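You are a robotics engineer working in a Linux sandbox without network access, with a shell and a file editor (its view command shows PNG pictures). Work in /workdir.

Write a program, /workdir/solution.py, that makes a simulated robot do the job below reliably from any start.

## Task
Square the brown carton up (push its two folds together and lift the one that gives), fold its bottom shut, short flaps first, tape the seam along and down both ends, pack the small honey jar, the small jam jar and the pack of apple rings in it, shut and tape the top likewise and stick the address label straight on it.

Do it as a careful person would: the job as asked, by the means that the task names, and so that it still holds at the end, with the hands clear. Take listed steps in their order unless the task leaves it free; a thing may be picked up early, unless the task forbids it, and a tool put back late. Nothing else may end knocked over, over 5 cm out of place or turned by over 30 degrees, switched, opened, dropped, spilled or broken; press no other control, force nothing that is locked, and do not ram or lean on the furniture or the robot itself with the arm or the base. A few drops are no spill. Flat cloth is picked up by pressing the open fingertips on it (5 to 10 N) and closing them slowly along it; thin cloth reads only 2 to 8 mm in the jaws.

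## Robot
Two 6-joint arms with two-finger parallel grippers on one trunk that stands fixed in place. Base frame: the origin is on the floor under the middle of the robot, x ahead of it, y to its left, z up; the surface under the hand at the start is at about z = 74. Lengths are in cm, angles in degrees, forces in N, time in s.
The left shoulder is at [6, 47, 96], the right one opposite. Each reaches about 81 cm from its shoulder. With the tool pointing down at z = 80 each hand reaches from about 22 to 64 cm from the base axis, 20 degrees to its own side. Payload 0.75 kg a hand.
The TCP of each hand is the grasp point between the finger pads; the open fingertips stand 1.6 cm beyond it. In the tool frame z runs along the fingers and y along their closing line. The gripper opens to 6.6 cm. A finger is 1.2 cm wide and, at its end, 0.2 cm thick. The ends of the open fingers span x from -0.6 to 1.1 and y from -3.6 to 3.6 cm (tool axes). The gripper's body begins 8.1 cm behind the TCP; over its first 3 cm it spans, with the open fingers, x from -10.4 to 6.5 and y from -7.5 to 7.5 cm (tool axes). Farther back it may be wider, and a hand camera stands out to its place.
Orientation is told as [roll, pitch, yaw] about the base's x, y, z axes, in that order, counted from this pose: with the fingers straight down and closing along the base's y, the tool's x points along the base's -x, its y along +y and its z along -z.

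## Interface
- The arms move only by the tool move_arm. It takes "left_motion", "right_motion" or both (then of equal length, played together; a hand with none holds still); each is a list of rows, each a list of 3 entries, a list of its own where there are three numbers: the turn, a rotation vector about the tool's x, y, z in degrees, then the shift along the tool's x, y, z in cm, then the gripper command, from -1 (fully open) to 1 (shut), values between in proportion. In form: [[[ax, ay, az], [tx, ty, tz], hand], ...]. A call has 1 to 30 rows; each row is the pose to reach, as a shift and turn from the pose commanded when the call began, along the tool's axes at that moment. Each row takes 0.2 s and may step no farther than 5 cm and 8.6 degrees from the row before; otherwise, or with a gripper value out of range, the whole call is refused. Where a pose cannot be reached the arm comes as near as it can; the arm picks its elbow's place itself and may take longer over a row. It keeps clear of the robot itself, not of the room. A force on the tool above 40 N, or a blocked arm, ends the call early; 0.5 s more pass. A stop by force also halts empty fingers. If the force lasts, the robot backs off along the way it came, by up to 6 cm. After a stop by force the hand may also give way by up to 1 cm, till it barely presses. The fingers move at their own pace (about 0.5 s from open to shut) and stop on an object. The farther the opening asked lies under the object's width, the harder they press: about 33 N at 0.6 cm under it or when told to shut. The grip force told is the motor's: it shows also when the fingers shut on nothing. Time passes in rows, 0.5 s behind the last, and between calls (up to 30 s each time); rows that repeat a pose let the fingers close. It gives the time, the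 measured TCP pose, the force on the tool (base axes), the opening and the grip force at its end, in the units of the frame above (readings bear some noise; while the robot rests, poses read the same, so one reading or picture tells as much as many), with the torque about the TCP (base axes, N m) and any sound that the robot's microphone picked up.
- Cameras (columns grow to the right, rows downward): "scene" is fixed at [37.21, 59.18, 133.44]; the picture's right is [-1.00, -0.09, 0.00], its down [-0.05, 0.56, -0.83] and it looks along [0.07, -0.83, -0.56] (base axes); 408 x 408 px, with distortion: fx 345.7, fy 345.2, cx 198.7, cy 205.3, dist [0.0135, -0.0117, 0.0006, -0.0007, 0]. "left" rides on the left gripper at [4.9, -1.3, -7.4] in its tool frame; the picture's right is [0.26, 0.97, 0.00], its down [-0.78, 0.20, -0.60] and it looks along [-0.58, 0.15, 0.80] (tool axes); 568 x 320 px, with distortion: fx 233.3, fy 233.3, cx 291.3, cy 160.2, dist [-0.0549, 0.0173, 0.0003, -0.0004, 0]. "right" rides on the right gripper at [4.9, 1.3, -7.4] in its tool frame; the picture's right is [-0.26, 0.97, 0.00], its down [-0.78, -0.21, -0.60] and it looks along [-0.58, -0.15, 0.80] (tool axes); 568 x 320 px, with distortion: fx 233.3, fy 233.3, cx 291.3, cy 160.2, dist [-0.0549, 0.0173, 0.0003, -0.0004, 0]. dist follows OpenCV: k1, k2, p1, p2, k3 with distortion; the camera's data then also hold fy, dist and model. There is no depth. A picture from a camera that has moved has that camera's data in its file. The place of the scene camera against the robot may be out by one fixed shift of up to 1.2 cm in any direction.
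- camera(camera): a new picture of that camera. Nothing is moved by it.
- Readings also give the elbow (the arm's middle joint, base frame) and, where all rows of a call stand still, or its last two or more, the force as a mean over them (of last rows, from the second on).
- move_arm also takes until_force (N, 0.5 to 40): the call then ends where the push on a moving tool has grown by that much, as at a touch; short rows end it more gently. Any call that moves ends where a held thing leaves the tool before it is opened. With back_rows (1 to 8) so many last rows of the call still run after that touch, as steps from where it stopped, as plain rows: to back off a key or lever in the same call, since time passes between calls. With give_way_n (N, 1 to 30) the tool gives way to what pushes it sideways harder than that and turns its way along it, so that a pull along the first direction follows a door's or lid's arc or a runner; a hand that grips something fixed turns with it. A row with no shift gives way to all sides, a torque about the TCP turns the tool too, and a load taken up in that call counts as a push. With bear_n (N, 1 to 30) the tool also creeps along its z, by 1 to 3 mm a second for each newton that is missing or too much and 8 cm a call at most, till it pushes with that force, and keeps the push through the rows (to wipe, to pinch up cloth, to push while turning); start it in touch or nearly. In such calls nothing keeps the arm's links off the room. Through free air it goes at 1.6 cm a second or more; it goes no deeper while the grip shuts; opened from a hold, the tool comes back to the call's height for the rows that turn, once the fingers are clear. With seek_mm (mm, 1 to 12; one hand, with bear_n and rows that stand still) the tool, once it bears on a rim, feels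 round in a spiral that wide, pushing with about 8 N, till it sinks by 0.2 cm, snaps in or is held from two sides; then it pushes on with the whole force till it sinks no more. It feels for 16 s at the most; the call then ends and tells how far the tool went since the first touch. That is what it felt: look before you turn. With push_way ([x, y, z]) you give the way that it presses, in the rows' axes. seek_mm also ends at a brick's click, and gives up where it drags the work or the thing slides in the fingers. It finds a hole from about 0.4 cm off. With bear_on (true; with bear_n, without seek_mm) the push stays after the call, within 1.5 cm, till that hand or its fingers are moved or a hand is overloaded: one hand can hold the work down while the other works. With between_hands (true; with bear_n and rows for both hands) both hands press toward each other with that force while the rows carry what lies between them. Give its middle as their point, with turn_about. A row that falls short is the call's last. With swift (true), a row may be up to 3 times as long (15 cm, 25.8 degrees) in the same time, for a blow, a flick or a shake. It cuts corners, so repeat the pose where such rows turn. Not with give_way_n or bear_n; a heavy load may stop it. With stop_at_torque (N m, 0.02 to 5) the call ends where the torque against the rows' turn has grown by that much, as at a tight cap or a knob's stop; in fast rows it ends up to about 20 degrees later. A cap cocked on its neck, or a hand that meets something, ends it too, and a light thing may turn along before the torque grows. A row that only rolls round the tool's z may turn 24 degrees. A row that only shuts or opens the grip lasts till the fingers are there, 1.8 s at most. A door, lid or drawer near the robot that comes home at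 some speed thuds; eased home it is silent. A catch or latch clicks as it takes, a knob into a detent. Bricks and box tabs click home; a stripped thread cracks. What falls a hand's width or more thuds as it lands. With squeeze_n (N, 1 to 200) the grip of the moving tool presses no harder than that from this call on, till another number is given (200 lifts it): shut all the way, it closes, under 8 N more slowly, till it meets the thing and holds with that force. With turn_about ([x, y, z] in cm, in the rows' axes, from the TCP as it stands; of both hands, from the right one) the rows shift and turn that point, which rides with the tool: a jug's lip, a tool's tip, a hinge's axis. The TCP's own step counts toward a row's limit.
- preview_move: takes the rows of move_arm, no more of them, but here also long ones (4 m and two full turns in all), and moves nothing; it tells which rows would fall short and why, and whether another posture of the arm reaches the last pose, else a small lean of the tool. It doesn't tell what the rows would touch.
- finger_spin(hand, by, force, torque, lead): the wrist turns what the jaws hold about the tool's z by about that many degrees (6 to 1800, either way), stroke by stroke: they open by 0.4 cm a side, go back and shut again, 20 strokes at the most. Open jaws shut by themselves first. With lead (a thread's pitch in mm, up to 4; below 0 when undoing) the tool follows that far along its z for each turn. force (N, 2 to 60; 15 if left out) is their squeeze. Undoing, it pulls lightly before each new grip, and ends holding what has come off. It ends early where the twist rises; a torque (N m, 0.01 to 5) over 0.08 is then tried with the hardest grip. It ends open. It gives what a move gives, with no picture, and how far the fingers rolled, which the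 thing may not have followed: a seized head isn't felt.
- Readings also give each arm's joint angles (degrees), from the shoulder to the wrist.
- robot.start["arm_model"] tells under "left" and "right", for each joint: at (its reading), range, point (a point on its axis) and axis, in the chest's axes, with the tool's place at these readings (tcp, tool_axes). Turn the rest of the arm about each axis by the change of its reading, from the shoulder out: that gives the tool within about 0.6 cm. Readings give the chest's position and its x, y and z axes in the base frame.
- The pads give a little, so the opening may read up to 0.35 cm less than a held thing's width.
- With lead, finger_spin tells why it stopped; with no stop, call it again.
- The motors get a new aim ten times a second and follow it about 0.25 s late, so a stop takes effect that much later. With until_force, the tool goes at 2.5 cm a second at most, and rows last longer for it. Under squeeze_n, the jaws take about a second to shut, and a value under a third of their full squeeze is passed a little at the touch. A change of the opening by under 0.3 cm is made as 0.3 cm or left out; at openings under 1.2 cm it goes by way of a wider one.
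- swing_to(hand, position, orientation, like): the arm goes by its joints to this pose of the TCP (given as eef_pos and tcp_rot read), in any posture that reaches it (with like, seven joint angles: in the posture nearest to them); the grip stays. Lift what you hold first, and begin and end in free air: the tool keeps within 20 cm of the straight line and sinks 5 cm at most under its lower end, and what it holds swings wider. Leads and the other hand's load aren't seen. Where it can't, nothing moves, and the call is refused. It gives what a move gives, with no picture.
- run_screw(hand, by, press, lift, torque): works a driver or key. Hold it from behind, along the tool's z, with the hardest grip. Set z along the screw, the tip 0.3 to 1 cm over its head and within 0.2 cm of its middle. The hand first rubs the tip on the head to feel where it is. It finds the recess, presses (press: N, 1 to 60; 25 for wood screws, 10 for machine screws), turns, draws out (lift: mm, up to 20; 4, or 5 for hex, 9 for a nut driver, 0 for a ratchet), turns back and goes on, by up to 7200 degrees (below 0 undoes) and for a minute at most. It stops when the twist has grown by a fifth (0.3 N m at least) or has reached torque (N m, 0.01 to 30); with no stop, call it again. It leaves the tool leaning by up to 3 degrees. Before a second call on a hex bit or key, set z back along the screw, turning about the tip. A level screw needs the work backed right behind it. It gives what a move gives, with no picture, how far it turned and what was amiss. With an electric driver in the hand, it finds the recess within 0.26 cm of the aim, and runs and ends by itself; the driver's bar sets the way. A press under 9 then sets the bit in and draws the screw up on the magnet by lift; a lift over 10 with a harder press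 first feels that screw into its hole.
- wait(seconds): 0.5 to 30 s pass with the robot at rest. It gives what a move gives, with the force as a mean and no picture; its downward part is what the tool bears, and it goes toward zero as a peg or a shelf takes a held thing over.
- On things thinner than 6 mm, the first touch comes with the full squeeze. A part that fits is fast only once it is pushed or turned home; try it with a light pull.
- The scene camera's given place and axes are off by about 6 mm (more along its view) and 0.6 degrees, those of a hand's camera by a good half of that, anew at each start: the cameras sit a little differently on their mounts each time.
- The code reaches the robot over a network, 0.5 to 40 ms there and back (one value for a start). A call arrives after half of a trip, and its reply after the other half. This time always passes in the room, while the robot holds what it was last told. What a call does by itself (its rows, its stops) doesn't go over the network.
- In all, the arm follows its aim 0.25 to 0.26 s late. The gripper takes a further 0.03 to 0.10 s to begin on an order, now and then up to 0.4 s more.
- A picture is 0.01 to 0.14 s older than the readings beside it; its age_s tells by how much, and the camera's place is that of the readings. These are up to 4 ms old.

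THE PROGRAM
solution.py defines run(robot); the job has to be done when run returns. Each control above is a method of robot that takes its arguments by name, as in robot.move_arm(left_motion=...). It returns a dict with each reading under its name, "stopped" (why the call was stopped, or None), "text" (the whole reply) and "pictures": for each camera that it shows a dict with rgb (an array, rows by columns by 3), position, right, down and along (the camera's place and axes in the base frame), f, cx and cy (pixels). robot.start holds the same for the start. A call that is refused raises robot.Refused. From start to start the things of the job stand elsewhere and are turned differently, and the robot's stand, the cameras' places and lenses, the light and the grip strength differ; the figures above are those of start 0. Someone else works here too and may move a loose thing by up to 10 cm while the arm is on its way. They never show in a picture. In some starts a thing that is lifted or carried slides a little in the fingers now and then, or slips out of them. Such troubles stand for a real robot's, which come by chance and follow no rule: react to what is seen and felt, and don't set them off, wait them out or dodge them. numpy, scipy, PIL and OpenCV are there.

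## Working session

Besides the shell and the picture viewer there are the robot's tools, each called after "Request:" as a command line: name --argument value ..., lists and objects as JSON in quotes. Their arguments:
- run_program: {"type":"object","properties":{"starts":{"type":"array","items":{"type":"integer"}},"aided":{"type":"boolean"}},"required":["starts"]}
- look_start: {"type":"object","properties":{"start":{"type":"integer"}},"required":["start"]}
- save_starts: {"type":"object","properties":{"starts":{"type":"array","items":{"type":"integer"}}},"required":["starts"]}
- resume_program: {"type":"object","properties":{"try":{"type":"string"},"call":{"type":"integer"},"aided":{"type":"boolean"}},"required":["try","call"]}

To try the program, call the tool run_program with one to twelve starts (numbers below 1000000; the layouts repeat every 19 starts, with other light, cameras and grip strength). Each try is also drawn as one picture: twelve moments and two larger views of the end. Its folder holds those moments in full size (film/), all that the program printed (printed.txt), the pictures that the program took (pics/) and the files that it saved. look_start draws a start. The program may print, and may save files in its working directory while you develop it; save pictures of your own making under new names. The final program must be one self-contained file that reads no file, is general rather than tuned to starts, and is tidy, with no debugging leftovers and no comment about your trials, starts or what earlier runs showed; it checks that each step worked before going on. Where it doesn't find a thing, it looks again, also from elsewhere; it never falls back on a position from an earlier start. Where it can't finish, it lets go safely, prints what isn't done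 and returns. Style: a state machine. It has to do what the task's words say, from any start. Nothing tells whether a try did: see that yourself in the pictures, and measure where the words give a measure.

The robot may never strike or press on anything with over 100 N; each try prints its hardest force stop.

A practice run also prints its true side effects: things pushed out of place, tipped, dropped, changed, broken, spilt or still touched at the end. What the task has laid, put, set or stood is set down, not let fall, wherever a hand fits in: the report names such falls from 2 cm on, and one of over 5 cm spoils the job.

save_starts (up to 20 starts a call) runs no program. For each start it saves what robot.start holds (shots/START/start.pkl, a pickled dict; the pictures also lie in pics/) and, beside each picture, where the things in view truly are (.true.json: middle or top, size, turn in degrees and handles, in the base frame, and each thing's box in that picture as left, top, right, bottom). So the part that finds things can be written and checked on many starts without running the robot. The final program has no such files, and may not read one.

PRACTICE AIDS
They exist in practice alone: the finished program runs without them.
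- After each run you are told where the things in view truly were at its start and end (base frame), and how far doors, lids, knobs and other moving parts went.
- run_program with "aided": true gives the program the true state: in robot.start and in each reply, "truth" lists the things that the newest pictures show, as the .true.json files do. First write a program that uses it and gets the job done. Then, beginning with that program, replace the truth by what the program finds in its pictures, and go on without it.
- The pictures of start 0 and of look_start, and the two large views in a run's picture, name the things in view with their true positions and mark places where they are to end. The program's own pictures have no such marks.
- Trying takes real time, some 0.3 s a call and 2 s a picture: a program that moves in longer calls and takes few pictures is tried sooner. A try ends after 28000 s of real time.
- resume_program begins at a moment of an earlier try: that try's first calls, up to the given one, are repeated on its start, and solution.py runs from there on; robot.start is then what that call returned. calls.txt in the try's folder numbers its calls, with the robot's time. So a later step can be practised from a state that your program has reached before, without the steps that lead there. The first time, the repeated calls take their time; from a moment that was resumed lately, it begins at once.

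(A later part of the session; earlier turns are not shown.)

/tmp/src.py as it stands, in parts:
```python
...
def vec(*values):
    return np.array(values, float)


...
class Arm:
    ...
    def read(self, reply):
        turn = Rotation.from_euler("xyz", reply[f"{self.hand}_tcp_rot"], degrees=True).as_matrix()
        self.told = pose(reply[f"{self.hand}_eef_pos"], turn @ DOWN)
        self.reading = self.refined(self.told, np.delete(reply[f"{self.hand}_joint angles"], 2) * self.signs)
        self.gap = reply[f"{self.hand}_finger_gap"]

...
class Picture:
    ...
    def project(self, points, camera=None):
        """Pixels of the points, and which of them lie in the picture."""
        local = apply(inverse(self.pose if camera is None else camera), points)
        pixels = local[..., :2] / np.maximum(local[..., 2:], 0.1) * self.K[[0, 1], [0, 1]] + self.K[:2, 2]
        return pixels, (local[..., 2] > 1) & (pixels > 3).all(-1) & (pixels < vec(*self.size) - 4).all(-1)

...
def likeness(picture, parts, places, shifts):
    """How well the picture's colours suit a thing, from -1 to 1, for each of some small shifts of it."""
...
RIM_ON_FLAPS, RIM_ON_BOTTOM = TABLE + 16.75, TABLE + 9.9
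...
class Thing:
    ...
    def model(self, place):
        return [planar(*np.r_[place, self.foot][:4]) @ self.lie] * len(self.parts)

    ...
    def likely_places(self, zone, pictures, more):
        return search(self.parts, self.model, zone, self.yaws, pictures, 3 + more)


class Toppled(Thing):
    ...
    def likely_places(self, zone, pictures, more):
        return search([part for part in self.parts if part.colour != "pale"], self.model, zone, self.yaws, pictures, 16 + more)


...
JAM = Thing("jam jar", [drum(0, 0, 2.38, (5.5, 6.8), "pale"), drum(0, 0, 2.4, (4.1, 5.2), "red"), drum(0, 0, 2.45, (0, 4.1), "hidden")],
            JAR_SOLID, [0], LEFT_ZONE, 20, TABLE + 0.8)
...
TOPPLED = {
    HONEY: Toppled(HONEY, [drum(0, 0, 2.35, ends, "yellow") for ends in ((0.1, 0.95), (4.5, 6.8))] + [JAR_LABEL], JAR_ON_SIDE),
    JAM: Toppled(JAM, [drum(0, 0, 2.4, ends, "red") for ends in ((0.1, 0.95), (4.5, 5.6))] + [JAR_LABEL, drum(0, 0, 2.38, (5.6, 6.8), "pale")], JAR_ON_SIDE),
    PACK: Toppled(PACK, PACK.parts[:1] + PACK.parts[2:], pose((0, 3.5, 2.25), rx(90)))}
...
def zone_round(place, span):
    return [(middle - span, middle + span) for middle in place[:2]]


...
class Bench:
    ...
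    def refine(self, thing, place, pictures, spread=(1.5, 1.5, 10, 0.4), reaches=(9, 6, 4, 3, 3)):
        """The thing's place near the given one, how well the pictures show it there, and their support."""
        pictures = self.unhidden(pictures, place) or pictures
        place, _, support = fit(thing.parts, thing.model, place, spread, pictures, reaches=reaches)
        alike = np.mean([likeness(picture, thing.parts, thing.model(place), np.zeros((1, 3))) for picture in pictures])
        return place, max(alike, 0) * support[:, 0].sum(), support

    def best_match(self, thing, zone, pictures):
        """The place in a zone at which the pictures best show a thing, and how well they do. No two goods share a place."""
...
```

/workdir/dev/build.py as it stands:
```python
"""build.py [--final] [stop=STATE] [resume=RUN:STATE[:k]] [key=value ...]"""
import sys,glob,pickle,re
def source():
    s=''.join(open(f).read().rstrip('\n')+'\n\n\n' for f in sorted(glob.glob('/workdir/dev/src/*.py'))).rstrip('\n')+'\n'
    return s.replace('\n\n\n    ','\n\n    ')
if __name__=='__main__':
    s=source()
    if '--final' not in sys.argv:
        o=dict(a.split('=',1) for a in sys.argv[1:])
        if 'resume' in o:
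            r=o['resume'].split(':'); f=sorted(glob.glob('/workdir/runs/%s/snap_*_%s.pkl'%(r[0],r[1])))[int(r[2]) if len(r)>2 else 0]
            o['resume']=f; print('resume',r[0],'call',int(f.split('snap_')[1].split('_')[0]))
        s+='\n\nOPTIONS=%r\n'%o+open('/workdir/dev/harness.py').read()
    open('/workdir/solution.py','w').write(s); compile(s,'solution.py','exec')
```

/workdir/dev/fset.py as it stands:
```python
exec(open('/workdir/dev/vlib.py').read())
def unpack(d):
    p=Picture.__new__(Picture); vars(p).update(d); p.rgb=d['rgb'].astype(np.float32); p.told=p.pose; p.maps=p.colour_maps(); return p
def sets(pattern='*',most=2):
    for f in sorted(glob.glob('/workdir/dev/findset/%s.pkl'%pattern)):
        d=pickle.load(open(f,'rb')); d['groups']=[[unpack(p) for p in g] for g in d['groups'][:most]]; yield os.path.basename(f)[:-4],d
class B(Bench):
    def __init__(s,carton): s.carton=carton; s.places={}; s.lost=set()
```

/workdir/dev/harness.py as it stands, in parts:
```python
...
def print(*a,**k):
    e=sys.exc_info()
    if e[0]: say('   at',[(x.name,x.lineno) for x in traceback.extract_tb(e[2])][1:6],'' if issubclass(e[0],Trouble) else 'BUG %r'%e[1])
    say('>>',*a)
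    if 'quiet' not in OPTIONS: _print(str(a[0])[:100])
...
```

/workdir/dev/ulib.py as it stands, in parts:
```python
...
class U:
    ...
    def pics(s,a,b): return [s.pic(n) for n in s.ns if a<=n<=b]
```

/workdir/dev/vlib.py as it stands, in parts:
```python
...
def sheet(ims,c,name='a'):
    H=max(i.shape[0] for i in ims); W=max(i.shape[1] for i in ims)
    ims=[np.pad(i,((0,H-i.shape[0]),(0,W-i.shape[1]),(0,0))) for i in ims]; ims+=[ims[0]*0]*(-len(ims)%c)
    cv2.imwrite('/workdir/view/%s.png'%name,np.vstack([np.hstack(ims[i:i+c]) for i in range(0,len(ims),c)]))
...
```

View /workdir/view/a.png

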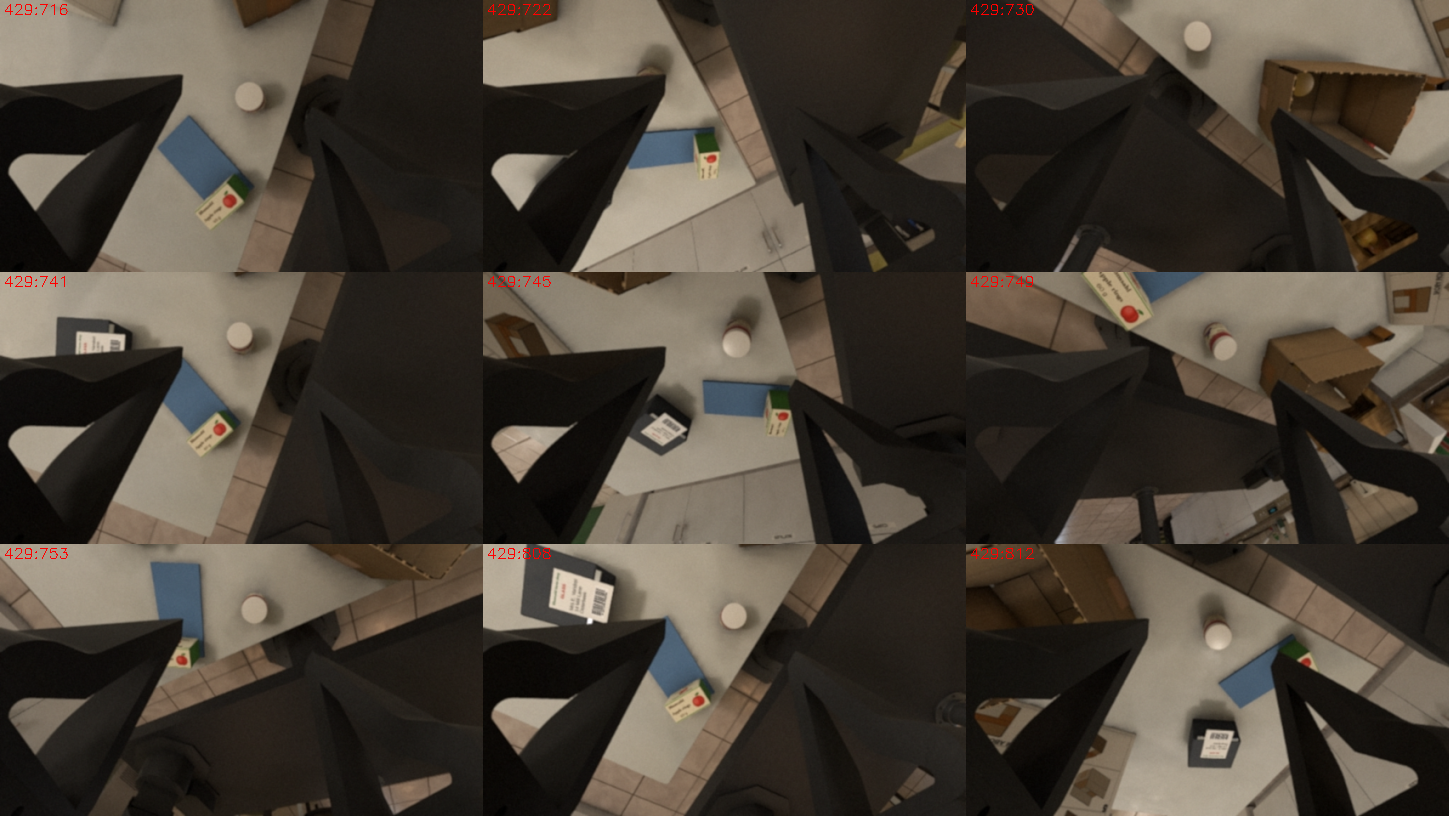

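```bash
cd /workdir; cat dev/src/c_vision.py
```

```text
# ---------------------------------------------------------------- vision

def ramp(value, zero, one):
    return np.clip((value - zero) / (one - zero), 0, 1)


def camera_pose(data):
    left, _, right = np.linalg.svd(np.column_stack([data["right"], data["down"], data["along"]]))
    return pose(data["position"], left @ right)


class Picture:
    """An undistorted picture, with a map for each of the colours that the things have."""

    def __init__(self, eye, data, white=None):
        self.eye = eye
        self.K = np.array([[data["f"], 0, data["cx"]], [0, data.get("fy", data["f"]), data["cy"]], [0, 0, 1]])
        rgb = np.asarray(data["rgb"], np.float32)
        self.size = rgb.shape[1::-1]
        lens = np.asarray(data.get("dist", np.zeros(5)), float)
        u, v = cv2.initUndistortRectifyMap(self.K, lens, None, self.K, self.size, cv2.CV_32FC1)
        self.rgb = cv2.GaussianBlur(cv2.remap(rgb, u, v, cv2.INTER_LINEAR, borderMode=cv2.BORDER_REPLICATE), (0, 0), 0.7)
        self.told = self.pose = camera_pose(data)
        self.reading = None
        self.white = self.table_colour(white)
        self.maps = self.colour_maps()

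    def table_colour(self, known):
        """The pale table gives the white balance; without enough of it in view only the exposure is renewed."""
        pixels, seen = self.project(grid(np.arange(30, 62), np.arange(-50, 40), [TABLE]))
        found = self.sample(self.rgb, pixels[seen][None])[0] if seen.any() else np.zeros((0, 3))
        if known is None:
            found = found[found.max(1) < 252]
            return np.median(found[found.min(1) >= 0.85 * np.percentile(found.min(1), 85)], axis=0)
        tint = known / known.mean()
        found = found / tint
        pale = found.mean(1)[(np.ptp(found, axis=1) < 0.12 * found.mean(1)) & (found.mean(1) > 70)]
        return tint * (np.percentile(pale, 65) if len(pale) > 40 else np.percentile(self.rgb, 95))

    def colour_maps(self):
        light = np.log(self.rgb / self.white + 0.02)
        red, yellow = light[..., 0] - light[..., 1], light[..., 1] - light[..., 2]
        level = np.exp(light).max(2)
        vivid = np.hypot(red, yellow)
        hue = np.degrees(np.arctan2(yellow, red))
        lit = ramp(level, 0.10, 0.18)
        dark = np.maximum(1 - lit, ramp(level, 0.50, 0.40) * ramp(vivid, 0.24, 0.16))
        bright = ramp(level, 1.04, 1.10) * ramp(yellow, -0.08, -0.03)
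        warm = lit * ramp(hue, 20, 32) * ramp(hue, 82, 72)
        maps = {
            "dark": dark,
            "slate": ramp(level, 0.68, 0.55) * np.maximum(dark, ramp(yellow, 0.08, 0.0) * ramp(vivid, 0.4, 0.3)),
            "card": warm * ramp(vivid, 0.17, 0.32),
            "orange": warm * ramp(vivid, 0.40, 0.60),
            "red": lit * ramp(red, 0.30, 0.50) * ramp(hue, 30, 18),
            "yellow": lit * ramp(yellow, 0.45, 0.70) * ramp(hue, 62, 70) * ramp(hue, 100, 92),
            "green": lit * ramp(red, -0.08, -0.20) * ramp(yellow, 0.10, 0.30),
            "blue": lit * ramp(red, -0.10, -0.25) * ramp(yellow, -0.10, -0.22),
            "cream": ramp(red, 0.10, 0.05) * ramp(yellow, 0.5, 0.4) * np.maximum(ramp(level, 0.45, 0.6) * ramp(yellow, 0.08, 0.15), bright),
            "pale": ramp(level, 0.40, 0.55) * ramp(vivid, 0.28, 0.16),
        }
        maps["paper"] = maps["pale"]
        return {name: (values * 255).astype(np.uint8) for name, values in maps.items()}

    def share(self, colour, pixels):
        """How much the picture has of a colour at some pixels, from 0 to 1."""
        return self.sample(self.maps[colour], pixels) / 255

    def project(self, points, camera=None):
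        """Pixels of the points, and which of them lie in the picture."""
        local = apply(inverse(self.pose if camera is None else camera), points)
        pixels = local[..., :2] / np.maximum(local[..., 2:], 0.1) * self.K[[0, 1], [0, 1]] + self.K[:2, 2]
        return pixels, (local[..., 2] > 1) & (pixels > 3).all(-1) & (pixels < vec(*self.size) - 4).all(-1)

    def rays(self, pixels):
        flat = (pixels - self.K[:2, 2]) / self.K[[0, 1], [0, 1]]
        return np.column_stack([flat, np.ones(len(flat))]) @ self.pose[:3, :3].T

    @staticmethod
    def sample(image, pixels):
        pixels = np.clip(pixels, -9, 9999).astype(np.float32)
        return cv2.remap(image, pixels[..., 0], pixels[..., 1], cv2.INTER_LINEAR, borderMode=cv2.BORDER_REPLICATE)


class Prism:
    """A convex part of a thing: an outline drawn out along z, with sample points on its edges."""

    def __init__(self, outline, low, high, colour, spacing=0.6):
        self.colour = colour
        outline = np.asarray(outline, float)
        lower, upper = [np.column_stack([outline, np.full(len(outline), z)]) for z in (low, high)]
        sides = np.cross(np.roll(lower, -1, 0) - lower, Z)
        self.normals = np.vstack([sides / np.linalg.norm(sides, axis=1)[:, None], Z, -Z])
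        self.offsets = np.r_[(self.normals[:-2] * lower).sum(1), high, -low]
        points, tangents = [], []
        for a, b in zip(np.vstack([lower, upper, lower]), np.vstack([np.roll(lower, -1, 0), np.roll(upper, -1, 0), upper])):
            count = round(np.linalg.norm(b - a) / spacing + 0.1 * (len(outline) > 4))
            if count > 1 or len(outline) > 4:
                count = max(count, 1)
                points += [a + (b - a) * (i + 0.5) / count for i in range(count)]
                tangents += [unit(b - a)] * count
        self.points, self.tangents = np.array(points), np.array(tangents)

    def depth(self, place, origin, rays):
        """How far along each ray the part begins; infinite where the ray misses it."""
        normals = self.normals @ place[:3, :3].T
        room = self.offsets + normals @ (place[:3, 3] - origin)
        slope = rays @ normals.T
        with np.errstate(divide="ignore", invalid="ignore"):
            reach = room / slope
        enter = np.where(slope < 0, reach, 0).max(1)
        leave = np.where(slope > 0, reach, np.inf).min(1)
        return np.where(enter < leave, enter, np.inf)


def block(xs, ys, zs, colour, spacing=0.6):
    return Prism([(xs[0], ys[0]), (xs[1], ys[0]), (xs[1], ys[1]), (xs[0], ys[1])], *zs, colour, spacing)


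def drum(x, y, radius, zs, colour):
    return Prism([(x + radius * cos(a), y + radius * sin(a)) for a in range(0, 360, 12)], *zs, colour)


def outline_points(picture, parts, places):
    """The edge samples at which this picture should show one colour of the thing ending.

    Returns for each its part, its place on that part, its pixel, the outward normal and the pixels per cm there.
    """
    owner = np.concatenate([np.full(len(part.points), i) for i, part in enumerate(parts)])
    local = np.vstack([part.points for part in parts])
    world = np.vstack([apply(M, part.points) for part, M in zip(parts, places)])
    along = np.vstack([part.tangents @ M[:3, :3].T for part, M in zip(parts, places)])
    pixels, seen = picture.project(world)
    way = picture.project(world + 0.05 * along)[0] - pixels
    length = np.linalg.norm(way, axis=1)
    own = apply(inverse(picture.pose), world)[:, 2]
    seen &= length > 0.2 * 0.05 * picture.K[0, 0] / np.maximum(own, 1)
    owner, local, pixels, own = owner[seen], local[seen], pixels[seen], own[seen]
    normal = (way[seen] / length[seen, None]) @ vec([0, 1], [-1, 0])
    colours = np.array([part.colour for part in parts] + [""])

    def front(offset):
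        rays = picture.rays(pixels + offset)
        depths = np.array([part.depth(M, picture.pose[:3, 3], rays) for part, M in zip(parts, places)])
        return np.where(np.isfinite(depths.min(0)), depths.argmin(0), -1), depths.min(0)

    (a, depth_a), (b, depth_b) = front(-0.3 * normal), front(0.3 * normal)
    flip = (b == owner) & (a != owner)
    normal[flip] *= -1
    inner, outer = np.where(flip, b, a), np.where(flip, a, b)
    keep = (inner == owner) & (colours[outer] != colours[inner]) & (np.minimum(depth_a, depth_b) > own - 1.2)
    keep &= (colours[owner] != "hidden") & (colours[outer] != "hidden")
    return owner[keep], local[keep], pixels[keep], normal[keep], picture.K[0, 0] / own[keep]


def match_edges(picture, colour, pixels, normals, reach):
    """Along each normal: where the colour ends, how clearly it does, and whether that spot is open to view."""
    steps = np.arange(-reach - 4, reach + 4.1, 0.5)
    lines = pixels[:, None] + normals[:, None] * steps[:, None]
    rgb = np.log(picture.sample(picture.rgb, lines) + 20)
    change = np.zeros(lines.shape[:2])
    change[:, 1:-1] = np.linalg.norm(rgb[:, 2:] - rgb[:, :-2], axis=2)
    dark = picture.share("dark", lines)
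    outside = (lines < 1).any(2) | (lines > vec(*picture.size) - 2).any(2)

    def side(values, way):
        return np.mean([np.roll(values, -way * k, 1) for k in (3, 4, 5, 6)], axis=0)

    own = picture.share(colour, lines)
    score = (side(own, -1) - side(own, 1)) * (0.7 + 0.3 * np.minimum(change / 0.08, 1))
    if colour in ("pale", "paper", "cream"):
        light = np.maximum(picture.share("pale", lines), own)
        score = np.maximum(score, side(light, -1) * np.minimum(change / 0.08, 0.8))
    blocked = outside * 1.0 if colour in ("paper", "slate") else np.maximum(dark, outside)
    free = 1 - np.maximum(side(blocked, 1), side(blocked, -1))
    score = score * free * (abs(steps) <= reach)
    best = (score * (1 - 0.3 * (steps / reach) ** 2)).argmax(1)
    rows = np.arange(len(best))[:, None]
    near = np.clip(best[:, None] + np.arange(-3, 4), 0, len(steps) - 1)
    weight = np.maximum(change[rows, near] - 0.6 * change[rows, near].max(1, keepdims=True), 1e-9)
    offset = (weight * steps[near]).sum(1) / weight.sum(1)
    return offset, np.minimum(score[rows[:, 0], best], 1), free[:, len(steps) // 2] > 0.7


def find_edges(picture, parts, places, reach):
    owner, local, pixels, normals, scale = outline_points(picture, parts, places)
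    offset, clarity, open_view = np.zeros(len(owner)), np.zeros(len(owner)), np.zeros(len(owner), bool)
    for colour in {parts[i].colour for i in owner}:
        chosen = np.array([parts[i].colour == colour for i in owner])
        offset[chosen], clarity[chosen], open_view[chosen] = match_edges(picture, colour, pixels[chosen], normals[chosen], reach)
    return dict(owner=owner, local=local, normals=normals, target=pixels + normals * offset[:, None],
                offset=offset, clarity=clarity, open_view=open_view, found=(clarity > 0.3) & (abs(offset) < np.maximum(2, 0.2 * scale)))


def fit(parts, model, start, spread, pictures, cameras=None, reaches=(14, 9, 6, 4, 3, 3)):
    """Bring a model's outline onto the pictures.

    model(x) gives the parts' poses and cameras(x) those of the pictures; start and spread are the prior
    for x. Returns x, its uncertainty and, for each picture, how many of the outline's samples were found
    and how many were open to view.
    """
    x, prior = np.array(start, float), np.diag(1 / np.square(spread))
    cameras = cameras or (lambda x: [picture.pose for picture in pictures])

    def misses(x, edges):
        places, out = np.array(model(x)), []
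        for picture, camera, e in zip(pictures, cameras(x), edges):
            M = places[e["owner"]]
            world = np.einsum("nij,nj->ni", M[:, :3, :3], e["local"]) + M[:, :3, 3]
            out.append(((picture.project(world, camera)[0] - e["target"]) * e["normals"]).sum(1))
        return np.concatenate(out)

    def look(reach):
        for picture, camera in zip(pictures, cameras(x)):
            picture.pose = camera
        return [find_edges(picture, parts, model(x), reach) for picture in pictures]

    for reach in reaches:
        edges = look(reach)
        trust = ramp(np.concatenate([e["clarity"] for e in edges]), 0.25, 0.6)
        miss = misses(x, edges)
        slopes = np.column_stack([(misses(x + 0.01 * d, edges) - miss) / 0.01 for d in np.eye(len(x))])
        step = np.zeros(len(x))
        for scale in np.maximum(vec(1, 0.6, 0.35, 0.25) * reach, 0.8):
            weight = trust / (1 + ((miss + slopes @ step) / scale) ** 2) ** 2 / max(2.0, reach / 2) ** 2
            information = slopes.T @ (slopes * weight[:, None]) + prior
            step = -np.linalg.solve(information, slopes.T @ (weight * miss) + prior @ (x - start))
        x += step
    support = [(e["found"].sum(), e["open_view"].sum()) for e in look(reaches[-1])]
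    return x, np.sqrt(np.diag(np.linalg.inv(information))), np.array(support)


def likeness(picture, parts, places, shifts):
    """How well the picture's colours suit a thing, from -1 to 1, for each of some small shifts of it."""
    corners = np.vstack([apply(M, part.points) for part, M in zip(parts, places)])
    pixels, seen = picture.project(corners)
    own = apply(inverse(picture.pose), corners)[:, 2]
    if seen.mean() < 0.2 or own.min() < 3:
        return np.zeros(len(shifts))
    low, high = pixels.min(0), pixels.max(0)
    columns, rows = np.linspace(low - (high - low) * 0.12, high + (high - low) * 0.12, 22).T
    rays = picture.rays(grid(columns, rows, [0])[:, :2])
    depths = np.array([part.depth(M, picture.pose[:3, 3], rays) for part, M in zip(parts, places)])
    hit = np.isfinite(depths.min(0))
    colours = np.where(hit, np.array([part.colour for part in parts])[depths.argmin(0)], "")
    points = picture.pose[:3, 3] + rays * np.where(hit, depths.min(0), own.mean())[:, None]
    pixels, seen = picture.project(points + shifts[:, None])
    dark, scores, weights = picture.share("dark", pixels), [], []
    for colour in set(colours) - {"", "hidden"}:
        inside = colours == colour
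        ring = (cv2.dilate(inside.reshape(22, 22).astype(np.uint8), np.ones((5, 5))).ravel() > 0) & ~hit
        value = picture.share(colour, pixels) * seen
        against = np.maximum(1 - value - dark, 0) * seen
        scores.append((value - 0.3 * against)[:, inside].mean(1) - (value[:, ring].mean(1) if ring.any() else 0))
        weights.append(np.sqrt(inside.sum()))
    return np.average(scores, axis=0, weights=weights) if scores else np.zeros(len(shifts))


def search(parts, model, zone, yaws, pictures, count=3):
    """The few unlike places (x, y, yaw) in a zone of the table at which the pictures best show a thing."""
    shifts = grid(np.arange(-4.5, 5, 1.5), np.arange(-4.5, 5, 1.5), [0])
    tiles = grid(*(np.arange(low + 5, high + 4, 10.5) for low, high in zone), yaws)
    scores = [sum(likeness(picture, parts, model(tile), shifts) for picture in pictures) for tile in tiles]
    scores, places, found = np.ravel(scores), (tiles[:, None] + shifts).reshape(-1, 3), []
    while len(found) < count and scores.max() > -99:
        found.append(places[scores.argmax()])
        scores[(np.linalg.norm(places[:, :2] - found[-1][:2], axis=1) < 4) & (abs(wrap(places[:, 2] - found[-1][2])) < 25)] = -99
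    return found


class Eyes:
    """Takes pictures, and knows what the joints' readings and the cameras' told places are off by."""

    JOINTS, BASE, MOUNT = (0.8, 0.7, 0.7, 3, 1.8, 3), (0.8, 0.8, 0.3, 0.4, 0.4, 0.01), (0.3, 0.3, 0.8, 0.4, 0.4, 0.4)
    SPREAD = vec(JOINTS, BASE, MOUNT, JOINTS, BASE, MOUNT, (1.2, 1.2, 1.8, 0.9, 0.9, 0.9))

    def __init__(self, rig):
        self.rig, self.arms = rig, rig.arms
        self.errors = np.zeros(self.SPREAD.shape)
        self.white = {}
        self.chance = np.random.default_rng(0)
        self.mount = {hand: inverse(rig.arms[hand].told) @ camera_pose(rig.robot.start["pictures"][hand]) for hand in HANDS}

    def take(self, eye):
        if eye in self.arms:
            self.rig.wait(0.5)
        picture = Picture(eye, self.rig.robot.camera(camera=eye)["pictures"][eye], self.white.get(eye))
        self.white.setdefault(eye, picture.white)
        if eye in self.arms:
            picture.reading = self.arms[eye].refined(picture.told @ inverse(self.mount[eye]), self.arms[eye].reading)
            picture.mount = inverse(self.arms[eye].as_told(picture.reading)) @ picture.told
        picture.pose = self.camera(picture, self.errors)
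        return picture

    def camera(self, picture, errors):
        if picture.eye == "scene":
            return picture.told @ twist(errors[6])
        arm = self.arms[picture.eye]
        joints, base, mount = errors[3 * HANDS.index(picture.eye):][:3]
        return arm.chain(picture.reading + joints, pose(arm.shoulder) @ twist(base))[0] @ picture.mount @ twist(mount)

    def calibrate(self, parts, model, place, pictures):
        """Find the errors from pictures of one thing. Returns its place and the pictures' support."""
        x, _, support = fit(parts, lambda x: model(x[:3]), np.r_[place, 0 * self.SPREAD.ravel()], np.r_[3, 3, 5, self.SPREAD.ravel()],
                            pictures, lambda x: [self.camera(picture, x[3:].reshape(-1, 6)) for picture in pictures],
                            (30, 24, 18, 12, 8, 5, 4, 3, 3))
        self.errors = x[3:].reshape(-1, 6)
        for i, arm in enumerate(self.arms.values()):
            arm.offset, arm.base = self.errors[3 * i], pose(arm.shoulder) @ twist(self.errors[3 * i + 1])
            arm.goal = arm.tool
        return x[:3], support

    def viewpoint(self, hand, target, offset, roll):
        """The tool pose whose camera sees the target above the fingertips, from the target plus the offset."""
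        camera = pose(target + offset, aim(-offset, rz(roll) @ X) @ rx(-18))
        return camera @ inverse(self.mount[hand])
```

```bash
cd /workdir; cat dev/vlib.py; cat dev/feval.py; ls dev/findset | head -50; ls dev
```

```text
import sys,glob,pickle,json,os,time,warnings; warnings.simplefilter('ignore')
sys.path.insert(0,'/workdir/dev')
import build as _b; _s=_b.source(); open('/tmp/src.py','w').write(_s); exec(compile(_s,'/tmp/src.py','exec'))
np.set_printoptions(precision=2,suppress=True,linewidth=170)
import lib as L
def loadlog(r): return pickle.load(open(glob.glob('/workdir/runs/%s*/log.pkl'%r)[0],'rb'))
def alltruth(log):
    d={}
    for e in log:
        for t in e['reply'].get('truth',[]): d[t['name']]=t
    return d
class TB:
    def __init__(s,tr): s.truth=list(tr.values()) if isinstance(tr,dict) else tr
def draw(p,parts,places,s=2,reach=3):
    im=cv2.resize(np.clip(255*(p.rgb[...,::-1]/255)**.8,0,255).astype('uint8'),None,fx=s,fy=s,interpolation=cv2.INTER_CUBIC)
    e=find_edges(p,parts,places,reach)
    for t,n,o,c,v in zip(e['target'],e['normals'],e['offset'],e['clarity'],e['open_view']):
        q=(t-n*o+.5)*s-.5; cv2.circle(im,(int(round(q[0])),int(round(q[1]))),1,(0,255,0) if c>.3 and abs(o)<2 else (0,0,255) if v else (255,128,0),-1)
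    return im
def sheet(ims,c,name='a'):
    H=max(i.shape[0] for i in ims); W=max(i.shape[1] for i in ims)
    ims=[np.pad(i,((0,H-i.shape[0]),(0,W-i.shape[1]),(0,0))) for i in ims]; ims+=[ims[0]*0]*(-len(ims)%c)
    cv2.imwrite('/workdir/view/%s.png'%name,np.vstack([np.hstack(ims[i:i+c]) for i in range(0,len(ims),c)]))
PAL=dict(dark=(60,60,60),card=(40,90,150),orange=(0,140,255),red=(0,0,255),yellow=(0,255,255),green=(0,200,0),blue=(255,80,0),cream=(170,255,200),pale=(255,255,255),slate=(110,110,110))
def classes(p):
    im=np.full(p.rgb.shape,(128,0,128),float)
    for n in('pale','slate','dark','card','cream','orange','red','yellow','green','blue'):
        a=p.maps[n][...,None]; im=im*(1-a)+a*np.array(PAL[n])
    return im.astype('uint8')
class Replay:
    """feeds logged pictures (old Bot logs) through Eyes"""
    def __init__(s,st):
        s.start=pickle.load(open('/workdir/shots/%d/start.pkl'%st,'rb')); s.arms={h:Arm(h,s.start) for h in HANDS}; s.robot=s; s.eyes=Eyes(s)
    def camera(s,camera): return s.e['reply']
    def wait(s,t): pass
    def pic(s,e):
        s.e=e
        for a in s.arms.values(): a.read(e['last'])
        return s.eyes.take(e['cam'])
TRUE={'tape gun':'red tape gun','honey jar':'small honey jar','jam jar':'small jam jar','pack of apple rings':'pack of apple rings','board':'farm goods board','label feeder':'address label'}
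def true_place(th,tr):
    t=tr.get(TRUE[th.name])
    return None if t is None else vec(*t['centre'][:2],t['yaw'],74 if th is FEEDER else t['foot_top_z'][0])
def load053(st):
    log=loadlog('053_start%d'%st); tr=alltruth(log); B,th=L.box_truth(TB(tr)); true=vec(B[0,3],B[1,3],heading(B[:3,0]))
    R=Replay(st); P=[R.pic(e) for i,e in enumerate(log) if e['kind']=='pic' and (e.get('tag')=='all' or log[i-1]['kind']=='wait')]
    y,sup=R.eyes.calibrate(CARTON,lying_carton,true,P)
    return R,P,tr,y,true
def snaps(run,state): return [pickle.load(open(f,'rb')) for f in sorted(glob.glob('/workdir/runs/%s*/snap_*_%s.pkl'%(run,state)))]
class Log:
    """Log('054_start0'): job as at the given snapshot, and the logged pictures through its eyes"""
    Refused=KeyError
    def __init__(s,run,state='*',k=-1):
        s.log=loadlog(run+'/' if False else run) if '/' in run else pickle.load(open('/workdir/runs/%s/log.pkl'%run,'rb'))
        f=sorted(glob.glob('/workdir/runs/%s/snap_*_%s.pkl'%(run,state)))[k]; s.snap=snap=pickle.load(open(f,'rb')); s.start=snap['start']
        s.dir='/workdir/runs/%s/'%run; s.job=job=Job(s); restore(job,snap); job.rig.wait=lambda t:None
        s.tr=snap['seen']
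    def camera(s,camera):
        r=s.e['reply']
        return dict(r,pictures={camera:dict(r['pictures'][camera],rgb=cv2.imread(s.dir+s.e['file'])[...,::-1])}) if 'file' in s.e else r
    def pic(s,e):
        if not isinstance(e,dict): e=[x for x in s.log if x['n']==e][0]
        s.e=e
        for a in s.job.arms.values(): a.read(e['last'])
        p=s.job.eyes.take(e['cam']); p.n=e['n']; p.truth=e['reply'].get('truth'); p.who=e['who']; return p
    def pics(s,state=None,a=0,b=99999): return [s.pic(e) for e in s.log if e['kind']=='pic' and (state is None or e['state']==state) and a<=e['n']<=b]
exec(open('/workdir/dev/report.py').read())
"""feval.py part(0/1) THING..: quality at truth, best_match result, best false"""
exec(open('/workdir/dev/fset.py').read())
for i,(run,d) in enumerate(sets(most=2)):
    if i%2!=int(sys.argv[1]) or run in('069_start32','083_start309'): continue
    for P in d['groups']:
        b=B(d['carton']); out=[]
        for t in [globals()[n] for n in sys.argv[2:]]:
            true=d['places'][t.name]; place,q,sup=b.refine(t,true,P); false=0; t0=time.time()
            S=search(t.parts,t.model,t.zone,t.yaws,P,5); R=[b.refine(t,np.r_[s,t.foot],P) for s in S]
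            def ok(p): return np.linalg.norm(p[:2]-true[:2])<1.5 and (len(t.yaws)==1 or abs(wrap(p[2]-true[2],180 if t is BOARD else 360))<12)
            found=max([r[1] for r in R[:3] if ok(r[0])],default=-1); F=[r for r in R if not ok(r[0])]; far=max([r[1] for r in F if np.linalg.norm(r[0][:2]-true[:2])>4],default=0); near=max([r[1] for r in F if np.linalg.norm(r[0][:2]-true[:2])<=4],default=0)
            out.append('%s %3.0f/%3.0f near%3.0f far%3.0f sh%.2f d%.1f'%(t.name[:3],q,found,near,far,sup[:,0].sum()/max(sup[:,1].sum(),1),np.linalg.norm(place[:2]-true[:2])))
        print(run[:3],run[9:].ljust(3),' | '.join(out),flush=True)
069_start17.pkl
069_start19.pkl
069_start20.pkl
069_start21.pkl
069_start22.pkl
069_start23.pkl
069_start28.pkl
069_start29.pkl
069_start30.pkl
069_start32.pkl
069_start35.pkl
069_start6.pkl
074_start20.pkl
074_start21.pkl
074_start24.pkl
074_start26.pkl
074_start27.pkl
074_start28.pkl
074_start29.pkl
074_start31.pkl
074_start33.pkl
074_start34.pkl
074_start37.pkl
074_start51.pkl
076_start200.pkl
076_start201.pkl
076_start202.pkl
076_start203.pkl
076_start204.pkl
076_start205.pkl
076_start206.pkl
076_start207.pkl
076_start208.pkl
076_start209.pkl
076_start210.pkl
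076_start211.pkl
083_start300.pkl
083_start301.pkl
083_start302.pkl
083_start303.pkl
083_start304.pkl
083_start305.pkl
083_start306.pkl
083_start307.pkl
083_start308.pkl
083_start309.pkl
083_start310.pkl
083_start311.pkl
__pycache__
brief.py
build.py
cal053.pkl
calls.py
casts.py
crop.py
dry.py
dry2.py
dryall.sh
dryfetch.py
dryhooks.py
ed.py
edge0.py
edge1.py
exp_close.py
exp_flap.py
exp_flip.py
exp_fold.py
exp_gun.py
exp_long.py
exp_pack.py
exp_square.py
exp_stand.py
exp_tape.py
exp_top.py
exp_vflip.py
feval.py
final_083.py
final_086.py
final_087.py
findset
flipq.py
fset.py
gunlib.py
gunlog.py
harness.py
laydraw.py
layouts.pkl
layouts.py
lib.py
mkset.py
montage.py
old
picsheet.py
report.py
sheet.py
show.py
spans.py
src
src_065
src_069
src_074
src_076
src_083
src_084
src_085
src_086
src_087
strk.py
strokes.py
sysid.py
sysid2.py
sysid3.py
torq.py
ulib.py
utape.py
vlib.py
x.py
x1.py
x_drop.py
x_edge.py
x_flip.py
x_inject.py
x_near.py
x_over.py
x_probe.py
```

```bash
cd /workdir; cat > /tmp/j1.py <<'E'
exec(open('/workdir/dev/ulib.py').read())
u=U('087_start429'); job=u.job
job.carton=job.before=vec(40,-16.4,-49,RIM_ON_BOTTOM,90,0,0,0,0)
true=vec(32.8,9.3,0,74)
for a,b in ((713,736),(737,753),(804,820),(870,884),(938,953)):
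    P=u.pics(a,b)
    place,q,sup=job.refine(JAM,true,P)
    print(a,place,round(q,1),sup.tolist(),[round(float(likeness(p,JAM.parts,JAM.model(place),np.zeros((1,3)))[0]),2) for p in P])
    S=JAM.likely_places(zone_round(true,32 if a==713 else 5),P,1); print('   ',[s[:2].tolist() for s in S])
    for k in (JAM,TOPPLED[JAM]):
        print('   ',job.best_match(k,zone_round(true,32 if a==713 else 5),P))
P=u.pics(737,753)
ims=[]
for p in P:
    c=p.project(vec(32.8,9.3,78)[None])[0][0].astype(int); sl=np.s_[max(c[1]-35,0):c[1]+35,max(c[0]-35,0):c[0]+35]
    im=np.hstack([p.rgb[sl][...,::-1],np.dstack([p.maps['red'][sl]]*3),np.dstack([p.maps['pale'][sl]]*3),np.dstack([p.maps['dark'][sl]]*3),np.dstack([p.maps['card'][sl]]*3)]).astype('uint8'); ims.append(cv2.resize(im,None,fx=2,fy=2,interpolation=cv2.INTER_NEAREST))
sheet(ims,2)
E
python3 /tmp/j1.py
```

```text
713 [32.65  9.6  -1.59 73.99] 13.1 [[45, 54], [34, 37], [38, 41], [11, 5], [43, 52], [35, 35], [42, 48], [44, 47]] [0.18, 0.02, 0.19, -0.25, 0.19, 0.02, 0.08, -0.06]
    [[19.299999999999997, 25.8], [41.8, -2.6999999999999993], [28.299999999999997, 12.3], [19.299999999999997, 16.8]]
    (array([28.43, 11.56,  4.47, 74.98]), np.float64(8.305653193226645))
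    (array([   5.8,  -16.2, -180. ,   74. ]), np.int64(0))
737 [32.66  9.58  0.25 73.91] 9.6 [[40, 50], [43, 43], [42, 42], [42, 47], [30, 32]] [0.15, -0.02, -0.0, 0.16, -0.04]
    [[32.8, 9.3], [28.299999999999997, 13.8], [37.3, 7.800000000000001], [28.299999999999997, 7.800000000000001]]
    (array([32.69,  9.58,  2.58, 74.03]), np.float64(13.930278283173495))
    (array([ 32.21,   8.35, 125.08,  73.76]), np.int64(0))
804 [32.68  9.57 -0.03 73.99] 6.4 [[41, 50], [29, 36], [42, 44], [42, 46], [31, 33]] [0.21, -0.04, -0.07, 0.08, 0.0]
    [[28.299999999999997, 12.3], [32.8, 9.3], [37.3, 7.800000000000001], [28.299999999999997, 4.800000000000001]]
    (array([32.72,  9.61, -0.68, 74.21]), np.float64(10.883409651089389))
    (array([  30.84,    9.49, -118.8 ,   74.  ]), np.int64(0))
870 [32.66  9.57 -0.61 73.94] 9.6 [[41, 52], [40, 42], [42, 44], [41, 45], [39, 42]] [0.17, -0.04, 0.05, 0.12, -0.06]
    [[28.299999999999997, 12.3], [32.8, 9.3], [28.299999999999997, 7.800000000000001], [37.3, 7.800000000000001]]
    (array([32.67,  9.55,  2.75, 74.09]), np.float64(14.72110847687505))
    (array([31.79,  7.97, 89.25, 73.54]), np.int64(0))
938 [32.68  9.61 -0.73 73.94] 3.9 [[43, 52], [42, 44], [45, 48], [30, 33], [42, 45]] [0.19, -0.03, -0.03, 0.03, -0.07]
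    [[28.299999999999997, 12.3], [32.8, 9.3], [37.3, 7.800000000000001], [28.299999999999997, 4.800000000000001]]
    (array([32.69,  9.62, -0.23, 74.06]), np.float64(8.005156499819694))
    (array([  32.26,    9.8 , -113.23,   73.78]), np.int64(0))
```

View /workdir/view/a.png

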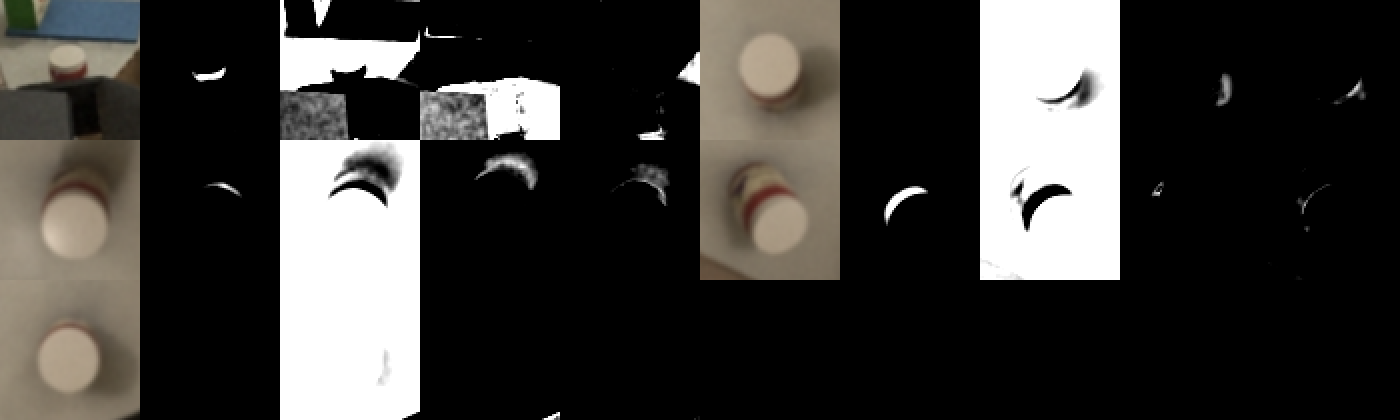

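```bash
cd /workdir; cat > /tmp/p1.py <<'E'
import glob,json,collections
D=collections.defaultdict(dict)
for f in glob.glob('/workdir/shots/*/pics/*.true.json')+glob.glob('/workdir/shots/*/*.true.json'):
    st=int(f.split('/')[3]); d=json.load(open(f)); L=d if isinstance(d,list) else d.get('things',d)
    for t in L:
        if 'leaflet' in t['name'] or 'placard' in t['name'] or 'stand' in t['name']: D[st%19][st]=t
for k in sorted(D):
    for st,t in sorted(D[k].items())[:2]: print(k,st,{a:b for a,b in t.items() if a not in('box',)})
E
python3 /tmp/p1.py | cut -c1-260; cat dev/layouts.py | head -30; cat dev/dryfetch.py
```

```text
import sys,json,glob,pickle; sys.path.insert(0,'/workdir/dev')
from lib import *
def truth(s):
    d={}
    for f in glob.glob('/workdir/shots/%d/**/*.true.json'%s,recursive=True):
        j=json.load(open(f)); j=j if isinstance(j,list) else j.get('things',j)
        for t in j: d[t['name']]=t
    return d
def poly(c,yaw,a,b):
    R=rz(yaw)[:2,:2]; return np.array([c[:2]+R@A(i*a/2,j*b/2) for i,j in((1,1),(1,-1),(-1,-1),(-1,1))])
if __name__=='__main__':
    ims=[]
    for s in range(19):
        d=truth(s); im=np.full((200,400,3),255,'uint8'); P=lambda p:np.int32(np.column_stack([(40-np.atleast_2d(p)[:,1])*3.6+20,(75-np.atleast_2d(p)[:,0])*3.6]))
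        for y in range(-60,41,10): cv2.polylines(im,[P(A([20,y],[75,y]))],0,(225,225,225) if y else (150,150,150))
        for x in range(20,76,10): cv2.polylines(im,[P(A([x,-65],[x,45]))],0,(225,225,225))
        g=lambda n:d.get(n)
        c=g('brown carton'); 
        if c:
            o=np.array(c['centre']); u=rz(c['yaw'])[:,0]; cv2.polylines(im,[P(poly(o+7*u,c['yaw'],34,23.9))],1,(0,90,160),2)
        for n,col,sz in(('farm goods board',(200,0,0),(10,20)),('address label',(0,0,0),(6.4,9.6)),('red tape gun',(0,0,255),(30.7,12.5)),('pack of apple rings',(0,160,0),(8,4.5)),('small jam jar',(90,0,90),(5,5)),('small honey jar',(0,180,220),(5,5))):
            t=g(n)
            if t: cv2.polylines(im,[P(poly(np.array(t['centre']),t['yaw'],*t['size'][:2]))],1,col,1)
        cv2.putText(im,str(s),(2,14),0,.5,(0,0,0)); ims.append(im)
    ims.append(ims[0]*0)
    cv2.imwrite('/workdir/view/a.png',np.vstack([np.hstack(ims[i:i+4]) for i in range(0,20,4)]))
    print(sorted(set(k for s in range(19) for k in truth(s))))
    print([s for s in range(19) if 'red tape gun' in truth(s)])
"""kinematic dry run of fetch_gun for random fallen places"""
src=open('/workdir/dev/dry2.py').read().split("for st in (range(19)")[0]; import sys; sys.argv=['x','0']; exec(src)
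rng=np.random.default_rng(1)
for k in range(40):
    st=k%19; f=Fake(); job=f.job=Dry(f); f.state='park'; job.choose_perches(Picture('scene',ST0['pictures']['scene'])); job.park(*HANDS)
    job.places={k:np.array(v) for k,v in LAY[st]['places'].items()}; job.gun_home=job.places[GUN.name]; job.eyes.take=lambda eye:None
    job.carton=vec(39,-17,-50,RIM_ON_FLAPS,90,46,84,46,84); job.gun_fallen=True
    kind=FALLEN_GUNS[k%2]
    while 1:
        place=vec(rng.uniform(33,62),rng.uniform(-70,-28),rng.uniform(-180,180),74)
        pts=np.vstack([apply(kind.model(place)[0],p.points) for p in kind.parts])
        if clearance(pts,job.around(GUN))>0: break
    def ff(kinds,hand): job.places[GUN.name]=place; return kind
    job.find_fallen=ff; f.without=lambda:[GUN]; out=[]
    try:
        for state in('fetch_gun','return_gun'):
            f.state=state; f.reset(); new=job.step(state)
            bad=['%s %.1f@%s'%(k,*v) for k,v in f.worst.items() if v[0]<{'eas':-4,'lim':-1,'q5':10,'roo':-0.1,'han':.8,'jum':15,'unr':0}[k[:3] if k[:2]!='q5' else 'q5']]
            if bad: out.append(state+str(bad))
            if new=='assess': break
    except Exception as e: out.append('FAIL %s %r %s'%(state,e,[x.lineno for x in traceback.extract_tb(e.__traceback__)][2:]))
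    print(k,place[:3].round(),job.gun_home[:3].round(),*out)
```

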